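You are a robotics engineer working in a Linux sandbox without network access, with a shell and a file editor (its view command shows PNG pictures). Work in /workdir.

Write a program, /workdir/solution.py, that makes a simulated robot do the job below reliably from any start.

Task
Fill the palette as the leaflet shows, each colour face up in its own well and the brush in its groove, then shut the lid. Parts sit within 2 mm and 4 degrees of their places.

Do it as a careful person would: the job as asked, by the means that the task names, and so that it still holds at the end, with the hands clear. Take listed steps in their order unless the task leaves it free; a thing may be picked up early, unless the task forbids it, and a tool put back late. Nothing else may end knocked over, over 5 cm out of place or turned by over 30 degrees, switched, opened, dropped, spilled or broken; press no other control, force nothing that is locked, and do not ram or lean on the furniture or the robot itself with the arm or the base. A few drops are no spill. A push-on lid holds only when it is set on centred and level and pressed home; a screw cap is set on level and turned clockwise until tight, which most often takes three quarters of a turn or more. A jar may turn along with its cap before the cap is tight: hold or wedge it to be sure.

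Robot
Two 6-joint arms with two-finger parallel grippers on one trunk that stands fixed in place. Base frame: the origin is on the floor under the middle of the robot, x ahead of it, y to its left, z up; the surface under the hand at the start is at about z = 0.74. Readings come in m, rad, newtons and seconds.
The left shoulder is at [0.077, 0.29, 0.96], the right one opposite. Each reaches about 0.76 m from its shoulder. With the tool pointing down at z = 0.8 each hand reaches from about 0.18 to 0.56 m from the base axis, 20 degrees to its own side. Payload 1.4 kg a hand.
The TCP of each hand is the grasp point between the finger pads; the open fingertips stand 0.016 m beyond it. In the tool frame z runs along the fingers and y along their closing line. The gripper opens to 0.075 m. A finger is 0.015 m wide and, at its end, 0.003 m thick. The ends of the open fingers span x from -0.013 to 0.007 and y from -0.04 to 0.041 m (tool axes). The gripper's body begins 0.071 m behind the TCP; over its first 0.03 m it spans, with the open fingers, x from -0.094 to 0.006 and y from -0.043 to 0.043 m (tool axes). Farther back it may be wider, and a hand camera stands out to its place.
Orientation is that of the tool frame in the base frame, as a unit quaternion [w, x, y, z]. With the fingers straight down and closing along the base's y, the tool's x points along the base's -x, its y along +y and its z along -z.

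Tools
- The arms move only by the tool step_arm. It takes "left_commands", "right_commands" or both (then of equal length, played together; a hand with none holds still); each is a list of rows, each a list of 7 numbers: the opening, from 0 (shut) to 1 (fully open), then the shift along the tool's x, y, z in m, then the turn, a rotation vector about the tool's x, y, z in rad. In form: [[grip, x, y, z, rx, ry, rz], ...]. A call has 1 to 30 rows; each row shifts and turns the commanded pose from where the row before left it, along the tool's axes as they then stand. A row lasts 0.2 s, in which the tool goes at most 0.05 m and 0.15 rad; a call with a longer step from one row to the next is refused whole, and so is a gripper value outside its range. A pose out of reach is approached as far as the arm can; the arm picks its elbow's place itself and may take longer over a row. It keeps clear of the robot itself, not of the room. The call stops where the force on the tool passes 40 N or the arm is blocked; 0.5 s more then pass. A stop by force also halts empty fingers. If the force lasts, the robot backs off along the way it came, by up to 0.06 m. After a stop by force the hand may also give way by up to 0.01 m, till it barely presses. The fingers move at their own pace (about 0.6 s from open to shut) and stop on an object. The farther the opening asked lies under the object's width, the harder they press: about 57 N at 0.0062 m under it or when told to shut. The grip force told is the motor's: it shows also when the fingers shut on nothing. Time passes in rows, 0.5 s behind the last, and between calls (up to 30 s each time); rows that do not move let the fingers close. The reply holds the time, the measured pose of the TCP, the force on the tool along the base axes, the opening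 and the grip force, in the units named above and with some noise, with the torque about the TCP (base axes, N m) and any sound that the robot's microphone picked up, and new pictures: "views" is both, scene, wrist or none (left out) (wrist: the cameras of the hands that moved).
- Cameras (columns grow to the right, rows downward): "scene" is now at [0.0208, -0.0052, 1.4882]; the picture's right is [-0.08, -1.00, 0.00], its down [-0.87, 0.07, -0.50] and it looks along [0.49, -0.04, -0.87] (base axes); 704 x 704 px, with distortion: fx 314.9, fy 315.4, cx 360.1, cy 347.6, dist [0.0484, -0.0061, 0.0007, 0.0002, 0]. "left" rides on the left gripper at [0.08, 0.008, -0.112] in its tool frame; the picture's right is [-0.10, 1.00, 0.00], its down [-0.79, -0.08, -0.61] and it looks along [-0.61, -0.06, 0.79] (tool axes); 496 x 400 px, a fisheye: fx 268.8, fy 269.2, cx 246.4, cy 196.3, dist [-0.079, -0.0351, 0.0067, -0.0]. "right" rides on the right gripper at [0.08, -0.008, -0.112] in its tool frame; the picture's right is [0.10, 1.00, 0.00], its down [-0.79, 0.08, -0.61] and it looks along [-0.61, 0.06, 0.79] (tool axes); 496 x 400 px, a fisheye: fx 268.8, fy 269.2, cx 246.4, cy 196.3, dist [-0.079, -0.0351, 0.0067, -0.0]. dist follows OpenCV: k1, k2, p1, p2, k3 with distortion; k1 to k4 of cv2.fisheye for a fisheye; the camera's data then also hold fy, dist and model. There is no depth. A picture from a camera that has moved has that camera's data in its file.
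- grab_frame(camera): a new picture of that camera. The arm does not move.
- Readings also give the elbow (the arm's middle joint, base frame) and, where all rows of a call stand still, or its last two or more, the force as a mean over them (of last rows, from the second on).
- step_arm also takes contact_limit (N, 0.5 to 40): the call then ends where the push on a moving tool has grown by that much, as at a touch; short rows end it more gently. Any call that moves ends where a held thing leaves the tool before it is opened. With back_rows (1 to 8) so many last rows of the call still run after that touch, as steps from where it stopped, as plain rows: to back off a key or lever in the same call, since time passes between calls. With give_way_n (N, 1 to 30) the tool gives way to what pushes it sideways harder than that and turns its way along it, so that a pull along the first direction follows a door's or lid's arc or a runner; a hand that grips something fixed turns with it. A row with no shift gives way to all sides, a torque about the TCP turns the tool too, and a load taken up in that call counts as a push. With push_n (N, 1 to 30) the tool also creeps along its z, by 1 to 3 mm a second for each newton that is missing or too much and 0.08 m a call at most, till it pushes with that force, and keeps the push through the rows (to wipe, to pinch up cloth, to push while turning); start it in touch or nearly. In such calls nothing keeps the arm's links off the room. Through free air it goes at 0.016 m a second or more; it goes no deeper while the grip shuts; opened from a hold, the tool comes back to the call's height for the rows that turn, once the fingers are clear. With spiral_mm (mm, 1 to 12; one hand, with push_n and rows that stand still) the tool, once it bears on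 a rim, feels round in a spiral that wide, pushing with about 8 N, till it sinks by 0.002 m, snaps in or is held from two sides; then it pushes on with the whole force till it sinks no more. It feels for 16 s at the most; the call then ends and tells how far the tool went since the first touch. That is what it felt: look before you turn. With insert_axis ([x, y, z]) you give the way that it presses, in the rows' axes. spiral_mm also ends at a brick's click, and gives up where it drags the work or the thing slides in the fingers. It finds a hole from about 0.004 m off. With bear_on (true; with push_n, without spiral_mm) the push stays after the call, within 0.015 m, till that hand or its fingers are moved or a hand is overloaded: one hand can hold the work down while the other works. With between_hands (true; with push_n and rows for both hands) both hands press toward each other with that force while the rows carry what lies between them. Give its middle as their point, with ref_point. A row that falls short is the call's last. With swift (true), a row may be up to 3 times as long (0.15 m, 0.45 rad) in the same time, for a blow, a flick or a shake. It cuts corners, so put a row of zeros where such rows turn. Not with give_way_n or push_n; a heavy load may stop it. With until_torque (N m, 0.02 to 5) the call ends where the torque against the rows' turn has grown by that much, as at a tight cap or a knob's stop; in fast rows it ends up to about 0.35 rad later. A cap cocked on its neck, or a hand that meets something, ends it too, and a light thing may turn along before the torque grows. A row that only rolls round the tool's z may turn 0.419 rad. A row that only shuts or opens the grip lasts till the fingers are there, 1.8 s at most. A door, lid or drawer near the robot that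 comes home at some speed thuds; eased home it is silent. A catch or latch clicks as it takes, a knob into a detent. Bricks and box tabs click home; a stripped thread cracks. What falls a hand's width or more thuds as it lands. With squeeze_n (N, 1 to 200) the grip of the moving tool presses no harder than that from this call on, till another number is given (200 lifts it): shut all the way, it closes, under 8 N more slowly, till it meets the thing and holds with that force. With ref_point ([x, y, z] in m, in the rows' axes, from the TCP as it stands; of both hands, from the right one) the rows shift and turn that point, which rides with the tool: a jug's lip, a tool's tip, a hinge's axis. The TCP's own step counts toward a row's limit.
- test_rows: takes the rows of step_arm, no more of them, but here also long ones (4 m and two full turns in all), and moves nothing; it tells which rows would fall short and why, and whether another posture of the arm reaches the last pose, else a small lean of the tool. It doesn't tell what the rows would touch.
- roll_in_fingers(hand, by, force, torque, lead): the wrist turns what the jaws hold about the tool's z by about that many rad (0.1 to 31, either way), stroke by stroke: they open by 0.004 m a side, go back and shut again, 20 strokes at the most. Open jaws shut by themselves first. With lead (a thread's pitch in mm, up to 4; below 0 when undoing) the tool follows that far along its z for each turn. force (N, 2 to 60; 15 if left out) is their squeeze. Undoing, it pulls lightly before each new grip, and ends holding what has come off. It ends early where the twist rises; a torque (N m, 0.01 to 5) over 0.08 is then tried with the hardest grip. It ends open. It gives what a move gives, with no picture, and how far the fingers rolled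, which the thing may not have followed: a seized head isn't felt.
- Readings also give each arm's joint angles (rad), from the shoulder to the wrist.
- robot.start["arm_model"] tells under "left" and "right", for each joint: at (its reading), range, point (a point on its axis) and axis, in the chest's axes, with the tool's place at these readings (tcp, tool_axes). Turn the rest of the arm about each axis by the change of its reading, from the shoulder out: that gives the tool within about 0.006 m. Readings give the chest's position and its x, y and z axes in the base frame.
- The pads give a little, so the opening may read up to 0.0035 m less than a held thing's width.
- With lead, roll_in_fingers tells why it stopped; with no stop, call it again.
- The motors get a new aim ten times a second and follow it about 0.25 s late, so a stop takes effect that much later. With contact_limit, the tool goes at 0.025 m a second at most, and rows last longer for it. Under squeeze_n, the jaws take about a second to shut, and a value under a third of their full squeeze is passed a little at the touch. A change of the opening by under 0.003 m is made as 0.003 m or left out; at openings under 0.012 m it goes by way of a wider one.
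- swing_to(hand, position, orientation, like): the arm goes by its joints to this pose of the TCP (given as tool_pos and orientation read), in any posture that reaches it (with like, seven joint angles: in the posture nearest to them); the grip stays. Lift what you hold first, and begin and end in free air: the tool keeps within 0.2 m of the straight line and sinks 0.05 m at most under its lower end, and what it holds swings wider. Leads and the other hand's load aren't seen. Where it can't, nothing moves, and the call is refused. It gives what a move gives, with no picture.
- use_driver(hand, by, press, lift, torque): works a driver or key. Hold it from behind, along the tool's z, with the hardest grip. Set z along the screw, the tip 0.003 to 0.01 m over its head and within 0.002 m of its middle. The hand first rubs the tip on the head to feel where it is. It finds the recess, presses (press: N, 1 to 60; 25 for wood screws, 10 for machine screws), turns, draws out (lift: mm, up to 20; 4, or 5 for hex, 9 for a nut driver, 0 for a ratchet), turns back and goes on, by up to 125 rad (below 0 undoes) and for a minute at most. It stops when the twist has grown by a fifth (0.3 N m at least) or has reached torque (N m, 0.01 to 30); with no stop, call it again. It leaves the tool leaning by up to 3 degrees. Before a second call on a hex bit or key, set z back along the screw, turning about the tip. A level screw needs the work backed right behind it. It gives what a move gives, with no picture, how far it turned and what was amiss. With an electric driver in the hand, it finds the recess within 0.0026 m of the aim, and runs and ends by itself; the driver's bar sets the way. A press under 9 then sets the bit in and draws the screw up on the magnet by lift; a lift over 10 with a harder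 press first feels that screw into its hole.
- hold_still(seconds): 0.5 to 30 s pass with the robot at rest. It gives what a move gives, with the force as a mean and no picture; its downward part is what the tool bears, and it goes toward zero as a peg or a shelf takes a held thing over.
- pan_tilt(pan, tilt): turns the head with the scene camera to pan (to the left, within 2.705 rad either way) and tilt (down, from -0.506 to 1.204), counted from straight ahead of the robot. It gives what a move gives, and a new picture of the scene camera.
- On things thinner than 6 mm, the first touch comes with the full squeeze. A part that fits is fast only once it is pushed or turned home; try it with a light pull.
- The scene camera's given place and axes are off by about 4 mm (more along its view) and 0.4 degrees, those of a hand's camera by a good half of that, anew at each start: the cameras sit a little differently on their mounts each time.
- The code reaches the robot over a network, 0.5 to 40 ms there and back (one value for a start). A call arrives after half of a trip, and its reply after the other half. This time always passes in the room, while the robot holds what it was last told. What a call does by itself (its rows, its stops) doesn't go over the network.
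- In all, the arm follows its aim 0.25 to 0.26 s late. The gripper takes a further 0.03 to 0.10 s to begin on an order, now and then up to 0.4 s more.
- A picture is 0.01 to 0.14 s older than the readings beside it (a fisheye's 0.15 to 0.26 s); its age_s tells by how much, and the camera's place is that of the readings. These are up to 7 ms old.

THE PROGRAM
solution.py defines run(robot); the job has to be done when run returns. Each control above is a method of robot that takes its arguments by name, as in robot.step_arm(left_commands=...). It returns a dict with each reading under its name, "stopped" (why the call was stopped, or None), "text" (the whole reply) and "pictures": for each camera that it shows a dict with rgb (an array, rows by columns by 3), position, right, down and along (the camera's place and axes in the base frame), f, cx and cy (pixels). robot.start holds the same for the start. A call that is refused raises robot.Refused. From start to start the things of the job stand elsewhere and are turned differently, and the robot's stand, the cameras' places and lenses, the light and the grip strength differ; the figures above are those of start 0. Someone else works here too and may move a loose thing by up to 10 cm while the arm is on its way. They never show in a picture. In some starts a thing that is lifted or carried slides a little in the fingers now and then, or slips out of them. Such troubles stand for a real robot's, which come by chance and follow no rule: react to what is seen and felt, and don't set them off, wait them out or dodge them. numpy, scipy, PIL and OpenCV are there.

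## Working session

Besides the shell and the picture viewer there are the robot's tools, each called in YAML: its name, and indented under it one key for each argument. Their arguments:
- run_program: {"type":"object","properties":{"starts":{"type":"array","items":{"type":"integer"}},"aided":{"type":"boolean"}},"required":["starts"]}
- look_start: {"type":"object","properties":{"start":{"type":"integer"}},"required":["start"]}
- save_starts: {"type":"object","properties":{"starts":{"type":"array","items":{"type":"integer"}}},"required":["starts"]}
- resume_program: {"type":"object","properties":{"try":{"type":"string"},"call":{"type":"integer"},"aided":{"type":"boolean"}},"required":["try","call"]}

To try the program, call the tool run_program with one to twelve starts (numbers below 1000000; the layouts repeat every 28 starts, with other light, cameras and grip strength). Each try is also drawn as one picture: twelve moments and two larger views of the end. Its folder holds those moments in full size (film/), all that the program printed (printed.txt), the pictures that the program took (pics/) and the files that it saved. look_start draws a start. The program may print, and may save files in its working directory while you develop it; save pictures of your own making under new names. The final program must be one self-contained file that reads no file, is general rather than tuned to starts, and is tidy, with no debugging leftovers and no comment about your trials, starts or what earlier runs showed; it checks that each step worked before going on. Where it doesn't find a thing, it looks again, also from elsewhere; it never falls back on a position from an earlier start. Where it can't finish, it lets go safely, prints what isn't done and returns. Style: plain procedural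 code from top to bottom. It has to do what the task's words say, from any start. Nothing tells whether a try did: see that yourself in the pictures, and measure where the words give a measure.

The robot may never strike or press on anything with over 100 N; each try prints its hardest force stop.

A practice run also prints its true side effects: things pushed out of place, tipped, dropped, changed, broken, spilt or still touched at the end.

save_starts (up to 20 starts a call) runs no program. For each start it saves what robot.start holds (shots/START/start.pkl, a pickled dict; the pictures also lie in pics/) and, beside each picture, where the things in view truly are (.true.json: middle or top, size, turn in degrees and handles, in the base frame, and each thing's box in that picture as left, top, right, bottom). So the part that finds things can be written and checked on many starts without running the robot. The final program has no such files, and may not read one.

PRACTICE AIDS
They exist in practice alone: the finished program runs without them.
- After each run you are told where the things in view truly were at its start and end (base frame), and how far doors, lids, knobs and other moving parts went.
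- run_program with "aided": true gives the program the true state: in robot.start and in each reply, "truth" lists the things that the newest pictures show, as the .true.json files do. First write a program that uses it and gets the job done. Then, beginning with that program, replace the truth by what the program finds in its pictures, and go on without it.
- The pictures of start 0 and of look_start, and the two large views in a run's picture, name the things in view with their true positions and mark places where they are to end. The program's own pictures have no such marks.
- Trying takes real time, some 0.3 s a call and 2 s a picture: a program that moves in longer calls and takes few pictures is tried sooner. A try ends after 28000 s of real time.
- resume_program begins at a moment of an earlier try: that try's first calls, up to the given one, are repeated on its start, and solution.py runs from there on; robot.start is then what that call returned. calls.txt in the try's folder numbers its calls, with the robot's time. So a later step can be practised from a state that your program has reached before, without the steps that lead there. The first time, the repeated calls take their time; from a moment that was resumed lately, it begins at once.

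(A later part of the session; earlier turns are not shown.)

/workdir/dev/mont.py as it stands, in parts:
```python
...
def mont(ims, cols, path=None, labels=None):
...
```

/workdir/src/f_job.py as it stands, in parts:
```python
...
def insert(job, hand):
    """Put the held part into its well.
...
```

View /workdir/runs/036_start237/film.png

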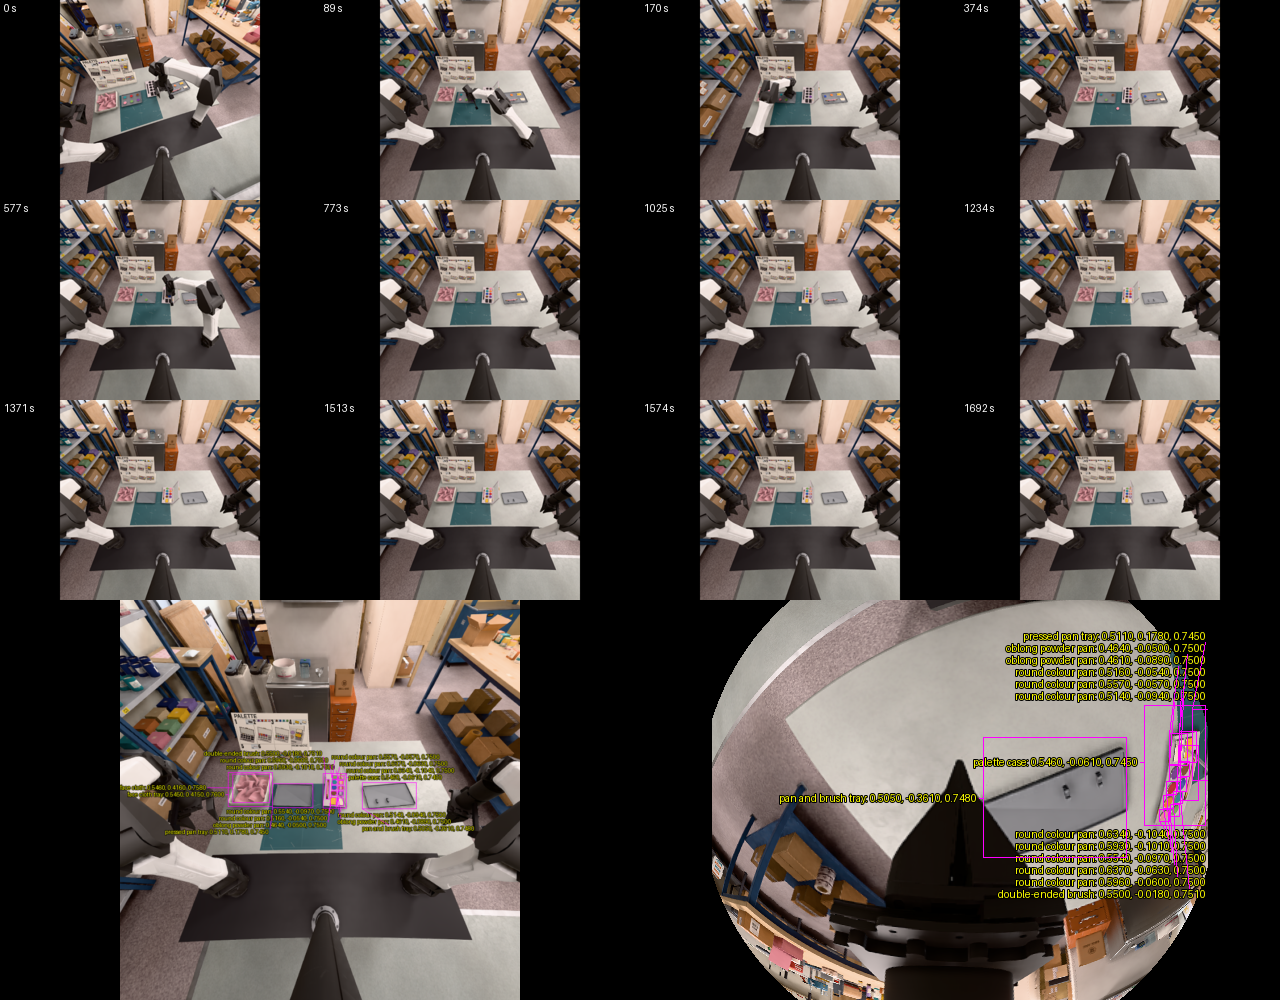

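View /workdir/runs/036_start243/film.png

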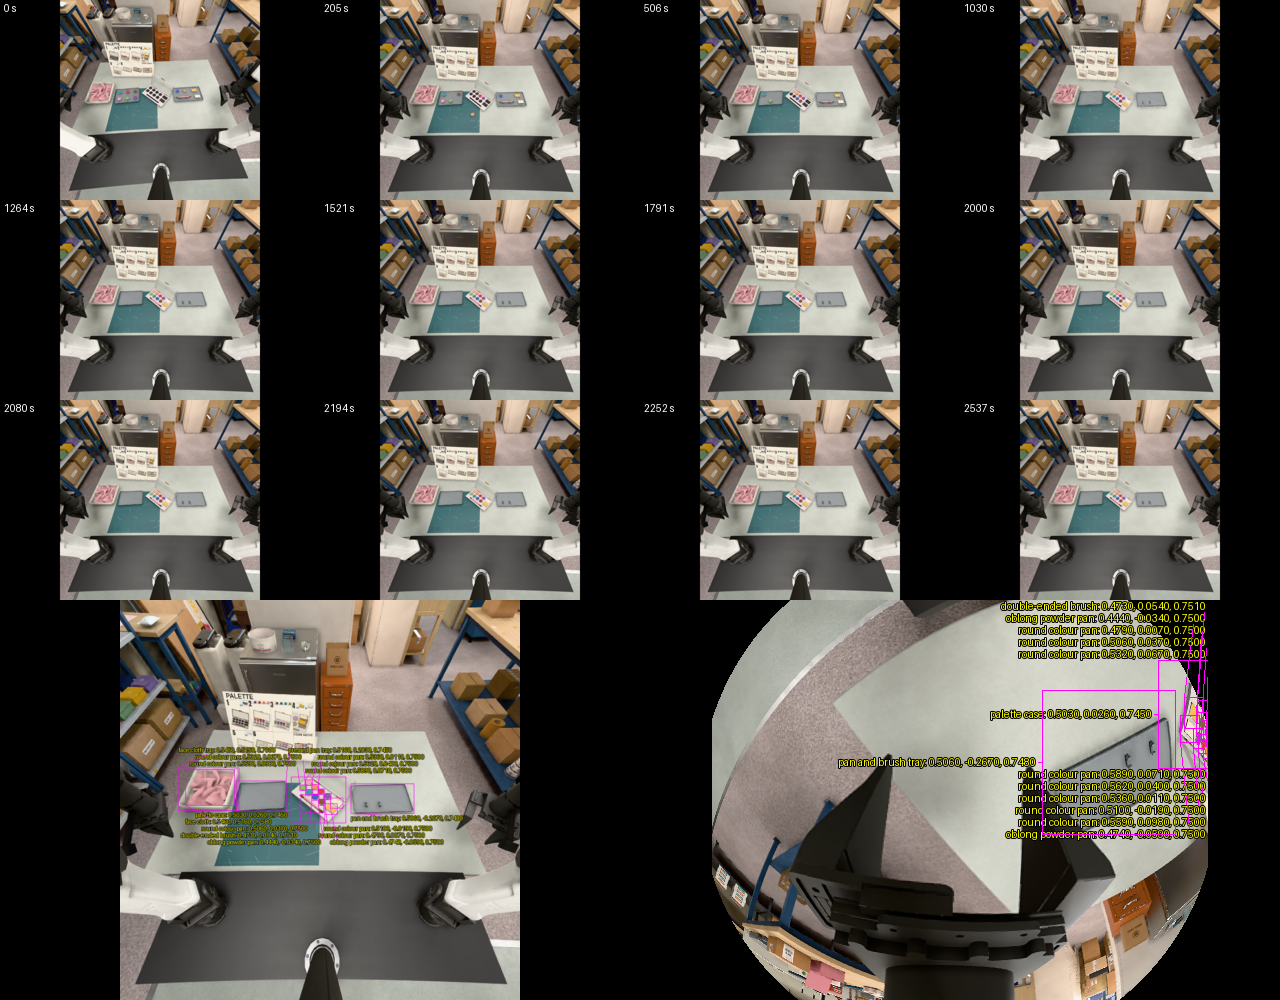

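```bash
cd /workdir; cat src/z_dev.py; ls dev; grep -n "DEV" src/*.py | cut -c1-200 | head -120
```

```text
import pickle, time, os  #DEV
DEVLOG = []  #DEV
def dev_call(hand, reply, options):  #DEV
    DEVLOG.append(dict(kind="call", hand=hand.name, t=reply["time_s"], cmd=hand.command, read=hand.reading, F=hand.force, op=hand.opening, stopped=reply["stopped"], options=options, text=reply["text"], truth=reply.get("truth")))  #DEV
    if reply["stopped"] or "heard" in reply["text"] or "sound" in reply["text"]: say("   !", reply["time_s"], hand.name, reply["stopped"], [l for l in reply["text"].split("\n") if "sound" in l or "heard" in l])  #DEV
DEVN = [0]  #DEV
def dev_view(hand):  #DEV
    DEVN[0] += 1  #DEV
    p = dict(hand.view.picture); p["rgb"] = cv2.imencode(".png", p["rgb"])[1]  #DEV
    DEVLOG.append(dict(kind="view", n=DEVN[0], hand=hand.name, picture=p, op=hand.opening, mount=hand.mount, given_mount=hand.given_mount, reading=hand.reading, white=hand.white))  #DEV
def dev_note(kind, **k):  #DEV
    DEVLOG.append(dict(kind=kind, n=DEVN[0], **k))  #DEV
def dev_save():  #DEV
    pickle.dump(DEVLOG, open("log.pkl", "wb"))  #DEV
def six(pose):  #DEV
    return "[%.2f %.2f %.2f | %.1f %.1f %.1f]" % (*pose[:3, 3] * 1000, *np.degrees(Rotation.from_matrix(pose[:3, :3]).as_rotvec()))  #DEV
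def say(*a):  #DEV
    with open("dev.txt", "a") as f: print("#%d" % DEVN[0], *a, file=f)  #DEV
SETTLE = []  #DEV
def dev_scene(view):  #DEV
    DEVN[0] += 1  #DEV
    p = dict(view.picture); p["rgb"] = cv2.imencode(".png", p["rgb"])[1]  #DEV
    DEVLOG.append(dict(kind="view", n=DEVN[0], hand="scene", picture=p))  #DEV
def dev_truth(part):  #DEV
    t = [e["truth"] for e in DEVLOG if e["kind"] == "call"][-1]  #DEV
    if not t: return ""  #DEV
    t = t["things"] if isinstance(t, dict) else t  #DEV
    c = [x for x in t if x["name"] == "palette case"]  #DEV
    if not c: return "?"  #DEV
    C = flat_frame(*c[0]["centre"][:2], 0.751, np.radians(c[0]["yaw"]))  #DEV
    o = [(carry(inverse(C @ flat_frame(*part.well, 0)), x["centre"]) * 1000, x.get("tilt")) for x in t if x["name"].endswith((" pan", "d brush"))]  #DEV
    d, tilt = min(o, key=lambda x: np.linalg.norm(x[0]))  #DEV
    return "TRUTH %s tilt %s" % (d.round(0), tilt)  #DEV
_run = run  #DEV
def run(robot):  #DEV
    try: _run(robot)  #DEV
    finally: dev_save()  #DEV
a10.py
a2.py
a3.py
a4.py
a5.py
a6.py
a7.py
a8.py
a9.py
b1.py
base.py
calls.py
cam.py
cream_head.pkl
cream_maps.pkl
cream_near.pkl
e1.py
e10.py
e11.py
e12.py
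e13.py
e14.py
e15.py
e16.py
e17.py
e18.py
e19.py
e2.py
e3.py
e4.py
e5.py
e6.py
e7.py
e8.py
e9.py
ed.py
fake_move.py
fit0.py
g1.py
held.pkl
ins.py
kin.py
mk_held.py
mk_seat.py
mont.py
moved.py
probe_head.py
reach.py
seat.pkl
show.py
sum.sh
t1.py
t10.py
t11.py
t12.py
t13.py
t14.py
t15.py
t16.py
t17.py
t18.py
t19.py
t2.py
t20.py
t21.py
t3.py
t4.py
t5.py
t6.py
t7.py
t8.py
t9.py
t_moved.py
t_watch.py
x1.py
x2.py
x3.py
x4.py
x5.py
x6.py
x7.py
x_ins.py
xlib.py
src/c_plan.py:207:    job.dev_costs = np.round([np.min(taking + entering), taking.min(), entering.min()], 1)  #DEV
src/c_plan.py:223:    say("spot cost", costs.min().round(1), leaving[costs.argmin()].round(1), taking.ravel()[costs.argmin()].round(1), taker.name)  #DEV
src/d_move.py:7:    hand.force = np.array(reply[hand.name + "_ft_force"])  #DEV
src/d_move.py:17:    hand.given_mount = hand.mount; hand.dev_range = 0  #DEV
src/d_move.py:53:        dev_call(hand, reply, options)  #DEV
src/d_move.py:59:        dev_view(hand)  #DEV
src/d_move.py:73:        say("NO ROUTE", aim_of(hand, hand.command).round(3), aim_of(hand, goal).round(3))  #DEV
src/d_move.py:75:    dev_note("route", route=route)  #DEV
src/d_move.py:99:    SETTLE.append(0)  #DEV
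src/d_move.py:103:        SETTLE[-1] += 1  #DEV
src/d_move.py:105:            say("SETTLE STOP", stopped, strains[-1].round(3))  #DEV
src/d_move.py:157:    hand.dev_seq = []  #DEV
src/d_move.py:162:        hand.dev_seq.append("(%.1f %.1f %.1f|%.0f %.0f %.0f)" % (*np.array([off, pull]).dot(np.c_[way, np.cross(UP, way), UP]).ravel() * 1000,))  #DEV
src/e_look.py:10:        say("head case %.2f" % score) if score < 0.75 else None  #DEV
src/e_look.py:44:        say("head at well", part.name, "%.2f" % score)  #DEV
src/e_look.py:51:    say("head", part.name, "%.2f" % score, None if pose is None else pose[:2, 3].round(3))  #DEV
src/e_look.py:67:                say("search", hand.name, "%.2f" % score, None if pose is None else pose[:2, 3].round(3))  #DEV
src/e_look.py:70:            else: say("search: not reached", hand.name, x, y)  #DEV
src/e_look.py:100:        dev_scene(job.scene)  #DEV
src/e_look.py:105:            say("case at", pose[:2, 3].round(3), np.degrees(yaw_of(pose)).round())  #DEV
src/e_look.py:132:        say("mount", hand.name, six(inverse(hand.given_mount) @ mount), "%.2f" % share)  #DEV
src/e_look.py:156:    dev_pick = np.argmax([share - doubt for (_, share), doubt in zip(fits, (0, 0.15, 0.1))])  #DEV
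src/e_look.py:158:    dev_note("part", pose=pose, name=part.name, share=share)  #DEV
src/e_look.py:159:    say("FIT", part.name, dev_pick, np.round([s for _, s in fits], 2)) if share < 0.7 or dev_pick else None  #DEV
src/e_look.py:167:    say("spot", part.name, "%.2f" % score)  #DEV
src/e_look.py:184:        hand.dev_range = (np.linalg.norm(seen[:3, 3] - view.camera[:3, 3]) - np.linalg.norm(before[:3, 3] - view.camera[:3, 3])) * 1000  #DEV
src/e_look.py:203:        say("spot case %.2f" % score) if score < 0.7 else None  #DEV
src/e_look.py:209:    dev_note("case", pose=pose, share=share, placed=[p.name for p in job.parts if p.placed])  #DEV
src/e_look.py:210:    hand.dev_share = share  #DEV
src/e_look.py:213:        say("case share %.2f" % share)  #DEV
src/e_look.py:227:    say("watch %.2f %.2f" % (score, spot(0.03, 12)[0]), *(["MOVED", pose[:2, 3].round(3), np.degrees(yaw_of(pose)).round()] if moved else []))  #DEV
src/e_look.py:262:    dev_note("part", pose=seen, name=part.name, share=share)  #DEV
src/e_look.py:265:    say("seated?", part.name, "%.2f" % share, six(free), "pinned", (off[:2, 3] * 1000).round(2), dev_truth(part))  #DEV
src/e_look.py:289:    dev_note("part", pose=seen, name=part.name, share=share)  #DEV
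src/e_look.py:290:    say("seated? brush %.2f" % share, six(inverse(seat) @ seen), "eye", (carry(inverse(seat), view.camera[:3, 3]) * 1000).round(), "%.2f" % hand.dev_share, dev_truth(part))  #DEV
src/f_job.py:34:    say("skew", six(inverse(pose) @ seen), "aim", aim_of(hand, above).round(2))  #DEV
src/f_job.py:38:        say("pick infeasible")  #DEV
src/f_job.py:45:            say("BAD GRIP", hand.opening)  #DEV
src/f_job.py:50:            say("shut", hand.opening, six(grasp.tool @ inverse(hand.grasp.tool)), "range %.1f" % hand.dev_range)  #DEV
src/f_job.py:71:            say("NO TOUCH")  #DEV
src/f_job.py:76:        say("STOPPED HIGH %.1f" % ((face - seen[:3, 3]) @ normal * 1000), hand.force, (strain_of(hand) * 1000).round(1))  #DEV
src/f_job.py:101:        dev_before = seen  #DEV
src/f_job.py:103:        say("touch", None if seen is None else six(inverse(dev_before) @ seen), "F", hand.force[2], "cmd", ((hand.command - hand.reading)[:3, 3] * 1000).round(1))  #DEV
src/f_job.py:111:            say("round", (miss * 1000).round(1), SETTLE[-2:])  #DEV
src/f_job.py:119:        say("SLIPPED OUT", hand.held.name, hand.reading[:3, 3].round(3))  #DEV
src/f_job.py:136:        say("set down at", aim_of(hand, pose).round(2))  #DEV
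src/f_job.py:153:            say("entry infeasible")  #DEV
src/f_job.py:167:        else:  #DEV
src/f_job.py:168:            say("case skew", six(inverse(job.case.pose) @ hand.case.pose), "%.2f" % hand.dev_share, "aim", aim_of(hand, above).round(2), "cost %.1f" % cost)  #DEV
src/f_job.py:185:def dev_off(hand, angle):  #DEV
src/f_job.py:186:    tip = carry(inverse(hand.case.pose), lowest_tip(hand, hand.case.pose[:3, 2]))[2]  #DEV
src/f_job.py:187:    return six(inverse(hand.case.pose @ laid_on_rim(hand.held, 0)) @ hand.reading @ inverse(hand.grasp.tool) @ flat_frame(0, 0, 0, -angle)) + " tip %.1f range %.1f share %.2f room %.0
src/f_job.py:222:    say("push", part.name, way.round(1), "%.1f cost %.1f" % (short * 1000, cost), aim_of(hand, hand.case.pose @ pose).round(2), "askew %.0f" % np.degrees(wrap(yaw_of(pose @ frame(axes
src/f_job.py:227:        move(job, hand, look=True)  #DEV
src/f_job.py:228:        say("pushed", " ".join(hand.dev_seq), dev_truth(part))  #DEV
src/f_job.py:259:            say("laid", sideways.round(1), lengthways.round(1), dev_off(hand, angle), SETTLE[-3:])  #DEV
src/f_job.py:262:            move(job, hand, look=True)  #DEV
src/f_job.py:263:            say("released", dev_truth(part))  #DEV
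src/f_job.py:267:                move(job, hand, look=True)  #DEV
src/f_job.py:268:                say("swept", " ".join(hand.dev_seq), dev_truth(part))  #DEV
src/f_job.py:280:    say("PULL", hand.name, cost, six(pinch))  #DEV
src/f_job.py:286:        say("pinched", hand.opening)  #DEV
src/f_job.py:290:            say("  ", (gone * 1000).round(1), (strain_of(hand) * 1000).round(), hand.opening, hand.force)  #DEV
src/f_job.py:308:        say("hardest %.1f" % cost)  #DEV
src/f_job.py:327:        say("no plan")  #DEV
src/f_job.py:330:    say("==", part.name, hand.name, "turn %.1f" % grasp.turn, "lean %.0f" % np.degrees(np.arccos(-grasp.tool[2, 2])), "stop" * int(stop_over), job.dev_costs)  #DEV
src/f_job.py:346:    say("lid", hand.name, "%.1f" % cost, aims[0].round(2))  #DEV
src/f_job.py:350:    dev_scene(job.scene)  #DEV
src/f_job.py:366:    say("pressed", hand.force, hand.heard)  #DEV
src/f_job.py:381:                dev_save()  #DEV
src/f_job.py:403:                say("NOT IN WELL?", part.name)  #DEV
src/f_job.py:409:    survey(job)  #DEV
src/f_job.py:410:    dev_save()  #DEV
src/z_dev.py:1:import pickle, time, os  #DEV
src/z_dev.py:2:DEVLOG = []  #DEV
src/z_dev.py:3:def dev_call(hand, reply, options):  #DEV
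src/z_dev.py:4:    DEVLOG.append(dict(kind="call", hand=hand.name, t=reply["time_s"], cmd=hand.command, read=hand.reading, F=hand.force, op=hand.opening, stopped=reply["stopped"], options=options, tex
src/z_dev.py:5:    if reply["stopped"] or "heard" in reply["text"] or "sound" in reply["text"]: say("   !", reply["time_s"], hand.name, reply["stopped"], [l for l in reply["text"].split("\n") if "soun
src/z_dev.py:6:DEVN = [0]  #DEV
src/z_dev.py:7:def dev_view(hand):  #DEV
src/z_dev.py:8:    DEVN[0] += 1  #DEV
src/z_dev.py:9:    p = dict(hand.view.picture); p["rgb"] = cv2.imencode(".png", p["rgb"])[1]  #DEV
src/z_dev.py:10:    DEVLOG.append(dict(kind="view", n=DEVN[0], hand=hand.name, picture=p, op=hand.opening, mount=hand.mount, given_mount=hand.given_mount, reading=hand.reading, white=hand.white))  #DE
src/z_dev.py:11:def dev_note(kind, **k):  #DEV
src/z_dev.py:12:    DEVLOG.append(dict(kind=kind, n=DEVN[0], **k))  #DEV
src/z_dev.py:13:def dev_save():  #DEV
src/z_dev.py:14:    pickle.dump(DEVLOG, open("log.pkl", "wb"))  #DEV
src/z_dev.py:15:def six(pose):  #DEV
src/z_dev.py:16:    return "[%.2f %.2f %.2f | %.1f %.1f %.1f]" % (*pose[:3, 3] * 1000, *np.degrees(Rotation.from_matrix(pose[:3, :3]).as_rotvec()))  #DEV
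src/z_dev.py:17:def say(*a):  #DEV
src/z_dev.py:18:    with open("dev.txt", "a") as f: print("#%d" % DEVN[0], *a, file=f)  #DEV
src/z_dev.py:19:SETTLE = []  #DEV
src/z_dev.py:20:def dev_scene(view):  #DEV
src/z_dev.py:21:    DEVN[0] += 1  #DEV
src/z_dev.py:22:    p = dict(view.picture); p["rgb"] = cv2.imencode(".png", p["rgb"])[1]  #DEV
src/z_dev.py:23:    DEVLOG.append(dict(kind="view", n=DEVN[0], hand="scene", picture=p))  #DEV
src/z_dev.py:24:def dev_truth(part):  #DEV
src/z_dev.py:25:    t = [e["truth"] for e in DEVLOG if e["kind"] == "call"][-1]  #DEV
src/z_dev.py:26:    if not t: return ""  #DEV
src/z_dev.py:27:    t = t["things"] if isinstance(t, dict) else t  #DEV
src/z_dev.py:28:    c = [x for x in t if x["name"] == "palette case"]  #DEV
src/z_dev.py:29:    if not c: return "?"  #DEV
src/z_dev.py:30:    C = flat_frame(*c[0]["centre"][:2], 0.751, np.radians(c[0]["yaw"]))  #DEV
src/z_dev.py:31:    o = [(carry(inverse(C @ flat_frame(*part.well, 0)), x["centre"]) * 1000, x.get("tilt")) for x in t if x["name"].endswith((" pan", "d brush"))]  #DEV
src/z_dev.py:32:    d, tilt = min(o, key=lambda x: np.linalg.norm(x[0]))  #DEV
src/z_dev.py:33:    return "TRUTH %s tilt %s" % (d.round(0), tilt)  #DEV
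src/z_dev.py:34:_run = run  #DEV
src/z_dev.py:35:def run(robot):  #DEV
src/z_dev.py:36:    try: _run(robot)  #DEV
src/z_dev.py:37:    finally: dev_save()  #DEV
```

```bash
cd /workdir && ls runs/036_start237/pics | tail -30; ls runs/036_start243/pics | wc -l; grep -n -v step_arm runs/036_start243/calls.txt | awk '{printf "%s:%s:%s  ", $1,$2,$4}' | sed 's/[0-9]*:\([0-9]*:\)/\1/g' | fold -w 200; echo; grep -v step_arm runs/036_start237/calls.txt | tail -12
```

```text
940_right.json
940_right.png
941_right.json
941_right.png
942_right.json
942_right.png
946_right.json
946_right.png
950_right.json
950_right.png
966_right.json
966_right.png
967_right.json
967_right.png
968_right.json
968_right.png
969_right.json
969_right.png
970_right.json
970_right.png
975_right.json
975_right.png
977_right.json
977_right.png
993_right.json
993_right.png
995_scene.json
995_scene.png
996_right.json
996_right.png
1002
3:4.3:pan_tilt  12:34.8:pan_tilt  63:90.4:pan_tilt  113:146.1:pan_tilt  154:205.0:pan_tilt  157:213.4:pan_tilt  207:274.5:pan_tilt  257:329.8:pan_tilt  315:398.1:pan_tilt  354:445.0:pan_tilt  402:506.
4:pan_tilt  460:577.8:pan_tilt  525:643.9:pan_tilt  607:739.4:pan_tilt  688:835.1:pan_tilt  850:1030.6:pan_tilt  853:1039.4:pan_tilt  994:1176.1:pan_tilt  997:1184.7:pan_tilt  1070:1264.2:pan_tilt  10
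73:1272.9:pan_tilt  1114:1320.5:pan_tilt  1129:1363.0:pan_tilt  1195:1433.8:pan_tilt  1198:1442.7:pan_tilt  1225:1471.8:pan_tilt  1228:1480.6:pan_tilt  1260:1521.3:pan_tilt  1263:1530.1:pan_tilt  1334
:1604.6:pan_tilt  1337:1613.3:pan_tilt  1508:1791.2:pan_tilt  1523:1834.0:pan_tilt  1550:1863.0:pan_tilt  1553:1871.7:pan_tilt  1585:1913.1:pan_tilt  1588:1921.9:pan_tilt  1652:1991.0:pan_tilt  1655:1
999.8:pan_tilt  1687:2041.0:pan_tilt  1690:2051.2:pan_tilt  1714:2079.7:pan_tilt  1729:2122.8:pan_tilt  1751:2156.1:pan_tilt  1754:2164.9:pan_tilt  1781:2194.3:pan_tilt  1784:2203.1:pan_tilt  1814:224
3.4:pan_tilt  1817:2252.2:pan_tilt  1853:2303.5:pan_tilt  1942:2410.4:pan_tilt  1957:2455.1:pan_tilt  
1093 1351.9 s pan_tilt
1098 1371.3 s pan_tilt
1134 1409.9 s pan_tilt
1151 1462.7 s pan_tilt
1188 1502.1 s pan_tilt
1191 1512.8 s pan_tilt
1192 1514.0 s pan_tilt
1194 1517.4 s grab_frame
1232 1573.6 s pan_tilt
1234 1576.9 s grab_frame
1272 1633.2 s pan_tilt
1274 1636.6 s grab_frame
```

```bash
cd /workdir
cat dev/probe_head.py; cat dev/mont.py; cat dev/show.py; ls runs/036_start243/pics | grep png | sort -n | awk -F'[_.]' '$1>=830{printf "%s%s ", $1, substr($2,1,1)}' | fold -w 200; echo; cat runs/036_start243/pics/$(ls runs/036_start243/pics | grep json | sort -n | tail -1); ls runs/036_start237/pics | grep png | sort -n | awk -F'[_.]' '$1>=1000{printf "%s%s ", $1, substr($2,1,1)}' | fold -w 200
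```

```text
def new_job(robot):
    parts = [SimpleNamespace(name=name, shape=shape, well=well, colour=colour, pose=None,
                             placed=False, loose=False, failed=[], missed=[], set_downs=0)
             for name, (shape, well, colour) in LEAFLET.items()]
    start = dict(robot.start)
    r = robot.hold_still(seconds=0.5)
    start.update({k: v for k, v in r.items() if k != "pictures"})
    start.setdefault("chest position", [0, 0, 0.96])
    start["pictures"] = {n: robot.grab_frame(camera=n)["pictures"][n] for n in ("left", "right")}
    hands = [new_hand(start, "left", 1), new_hand(start, "right", -1)]
    return SimpleNamespace(robot=robot, hands=hands, parts=parts, scene=None,
                           case=None, case_score=0, in_reach=None, pulled=False)

def truth_of(reply):
    t = reply.get("truth") or []
    t = t["things"] if isinstance(t, dict) else t
    return [{k: v for k, v in x.items() if k in ("name", "centre", "yaw", "angle", "turned_to", "at", "value")} for x in t if "palette" in x["name"]]
import cv2, numpy as np, sys
def mont(ims, cols, path=None, labels=None):
    h=max(i.shape[0] for i in ims); w=max(i.shape[1] for i in ims)
    rows=(len(ims)+cols-1)//cols
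    out=np.zeros((rows*h,cols*w,3),np.uint8)
    for k,i in enumerate(ims):
        if i.ndim==2: i=cv2.cvtColor(i,cv2.COLOR_GRAY2BGR)
        y,x=(k//cols)*h,(k%cols)*w
        out[y:y+i.shape[0],x:x+i.shape[1]]=i
        if labels: cv2.putText(out,str(labels[k]),(x+3,y+15),0,0.5,(0,255,255),1)
    if path: cv2.imwrite(path,out)
    return out
import pickle,json,time,sys,glob
sys.path.insert(0,'/workdir/dev')
from mont import mont
exec('\n'.join(open(f).read() for f in sorted(glob.glob('/workdir/src/*.py'))))
np.set_printoptions(suppress=True,linewidth=200)
def parts_(): return {n:SimpleNamespace(name=n,shape=v[0],well=v[1],colour=v[2],placed=False,loose=False,pose=None,failed=[],missed=[],set_downs=0) for n,v in LEAFLET.items()}
def load(run):
    L=pickle.load(open(glob.glob(f'/workdir/runs/{run}*/log.pkl')[0],'rb')); return L
def getview(L,n):
    e=[e for e in L if e['kind']=='view' and e['n']==n][0]; p=dict(e['picture']); p['rgb']=cv2.imdecode(p['rgb'],1)
    if e['hand']=='scene': return head_view(p)
    return hand_view(SimpleNamespace(mount=e['mount'],reading=e['reading'] if 'reading' in e else given_camera(p)@inverse(e['given_mount']),opening=e['op'],white=e['white']),p)
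def draw(L,n,zoom=2,crop=None,over=True):
    v=getview(L,n); im=cv2.resize(v.picture['rgb'][...,::-1],None,fx=zoom,fy=zoom,interpolation=cv2.INTER_CUBIC); P=parts_()
    def dots(pts,c):
        for u in project(v,pts):
            if np.abs(u).max()<3000: cv2.circle(im,tuple(np.round(((u+.5)*zoom-.5)*8).astype(int)),6,c,-1,shift=3)
    if over:
      for e in L:
        if e.get('n')==n and e['kind']=='case':
            for p in P.values(): dots(carry(e['pose'],outline(p.shape,p.shape.well)[0]+[*p.well,0]),(0,255,0))
            dots(carry(e['pose'],outline(OBLONG,CASE_HALF,.005)[0]),(0,255,0))
        if e.get('n')==n and e['kind']=='part':
            s=P[e['name']].shape; dots(carry(e['pose'],outline(s,s.face)[0]),(255,255,0))
    if crop:
        c=project(v,carry(v.tool,[TIP]))[0]; x,y=int((c[0]-crop[0])*zoom),int((c[1]-crop[1])*zoom); im=im[max(y,0):y+2*crop[1]*zoom,max(x,0):x+2*crop[0]*zoom]
    return im
if __name__=='__main__':
    L=load(sys.argv[1]); ns=eval(sys.argv[2]); z=int(sys.argv[3]) if len(sys.argv)>3 else 1; crop=eval(sys.argv[4]) if len(sys.argv)>4 else None
    ims=[draw(L,n,z,crop,len(sys.argv)<6) for n in ns]
    mont(ims,min(len(ims),max(1,2000//ims[0].shape[1])),'/workdir/view/a.png',list(ns))
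838l 839r 840r 841r 842r 847r 850r 871l 872r 873r 874r 875r 880r 882r 900l 903s 904l 906s 907l 912l 923l 931l 932l 935l 941l 948l 953l 954l 955l 956l 962l 965l 980l 981l 982l 983l 988l 993l 1009l 1010
l 1014l 1017l 1047l 1049s 1050l 1052s 1054l 1059l 1070l 1074l 1075l 1078l 1084l 1086l 1088l 1094l 1095l 1096l 1097l 1103l 1105l 1124l 1126s 1127l 1129s 1131l 1138l 1149l 1157l 1165l 1170s 1171l 1172l 
1173l 1174l 1175l 1177r 1178r 1179r 1180r 1181r 1183l 1185s 1186l 1192l 1194l 1198l 1202l 1203l 1206l 1212l 1217l 1220l 1224l 1225l 1226l 1227l 1232l 1234l 1249l 1251s 1252l 1254s 1255l 1260l 1271l 12
81s 1282l 1284s 1286l 1292l 1303l 1316s 1317l 1319s 1320l 1326l 1337l 1342l 1343l 1346l 1351l 1357l 1362l 1363l 1364l 1365l 1368l 1370l 1388l 1390s 1391l 1393s 1395l 1401l 1412l 1423l 1424l 1427l 1428
l 1429l 1430l 1435l 1438l 1447l 1448l 1449l 1450l 1455l 1457l 1476l 1477l 1478l 1479l 1484l 1489l 1507l 1508l 1513l 1515l 1531l 1532l 1533l 1534l 1540l 1545l 1563l 1566s 1567l 1568l 1569l 1570l 1571l 
1573r 1574r 1575r 1576r 1577r 1579l 1581s 1582l 1588l 1599l 1608s 1609l 1611s 1613l 1619l 1630l 1643s 1644l 1646s 1647l 1653l 1662l 1663l 1666l 1672l 1674l 1679l 1680l 1681l 1682l 1687l 1691l 1708l 17
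10s 1711l 1713s 1715l 1721l 1732l 1745s 1746l 1748s 1749l 1755l 1766l 1772s 1773l 1774l 1775l 1776l 1777l 1779r 1780r 1781r 1782r 1783r 1785l 1787s 1789l 1795l 1809s 1810l 1812s 1813l 1819l 1830l 1839
s 1840l 1842s 1844l 1850l 1861l 1872s 1873l 1875s 1876l 1882l 1893l 1894l 1909l 1911s 1912l 1919l 1924l 1925l 1929l 1930l 1931l 1932l 1938l 1940l 1946l 1947l 1948l 1949l 1952l 1957l 1972l 1973l 1978l 
1982l 1998l 2000s 2001l 2002l 2003l 2004l 2005l 2007r 2008r 2009r 2010r 2011r 2013l 2015s 2016l 2023l 2034l 2035l 2038l 2045l 2047l 2052l 2057l 2065l 2066l 2067l 2068l 2072l 2076l 2093l 
{"position": [0.345, 0.1502, 0.8756], "right": [0.2134, 0.9762, 0.0384], "down": [0.4598, -0.1351, 0.8777], "along": [0.862, -0.1696, -0.4778], "f": 268.8, "cx": 246.4, "cy": 196.3, "fy": 269.2, "dist": [-0.079, -0.0351, 0.0067, -0.0], "model": "fisheye", "age_s": 0.204}1002r 1007r 1008r 1020r 1022s 1023r 1030r 1035r 1036r 1039r 1040r 1041r 1042r 1047r 1050r 1054r 1055r 1060r 1063r 1079l 1080r 1081r 1082r 1083r 1088l 1089r 1090r 1091r 1092r 1098l 1099r 1100r 1101r 11
02r 1108l 1111s 1113l 1116s 1117r 1122r 1133r 1145s 1147l 1150s 1151r 1157r 1168r 1179r 1182r 1186s 1187l 1188l 1189l 1190l 1191l 1193r 1194r 1195r 1196r 1197r 1200l 1203s 1204r 1208r 1219r 1230r 1240
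s 1241l 1243s 1244s 1246s 1284s 1286s 1324s 1326s 
```

```bash
cd /workdir && cat > dev/pm.py <<'E'
import sys,glob,cv2
sys.path.insert(0,'/workdir/dev')
from mont import mont
def pic(run,n):
    f=glob.glob(f'/workdir/runs/{run}/pics/{n:03d}_*.png')[0]; return cv2.imread(f)
if __name__=='__main__':
    run=sys.argv[1]; ns=eval(sys.argv[2]); cols=int(sys.argv[3]); crop=eval(sys.argv[4]) if len(sys.argv)>4 else None; z=float(sys.argv[5]) if len(sys.argv)>5 else 1
    ims=[pic(run,n) for n in ns]
    if crop: ims=[i[crop[1]:crop[3],crop[0]:crop[2]] for i in ims]
    if z!=1: ims=[cv2.resize(i,None,fx=z,fy=z,interpolation=cv2.INTER_CUBIC) for i in ims]
    mont(ims,cols,'/workdir/view/a.png',list(ns))
E
python dev/pm.py 036_start243 "[900,907,912,923,931,932,935,941,948,953,956,965,980,983,993,1047]" 4; cp view/a.png view/b.png; python dev/pm.py 036_start237 "[1244,1246,1284,1286,1324,1326]" 3 "(270,200,470,380)" 3
```

```text
(no output)
```

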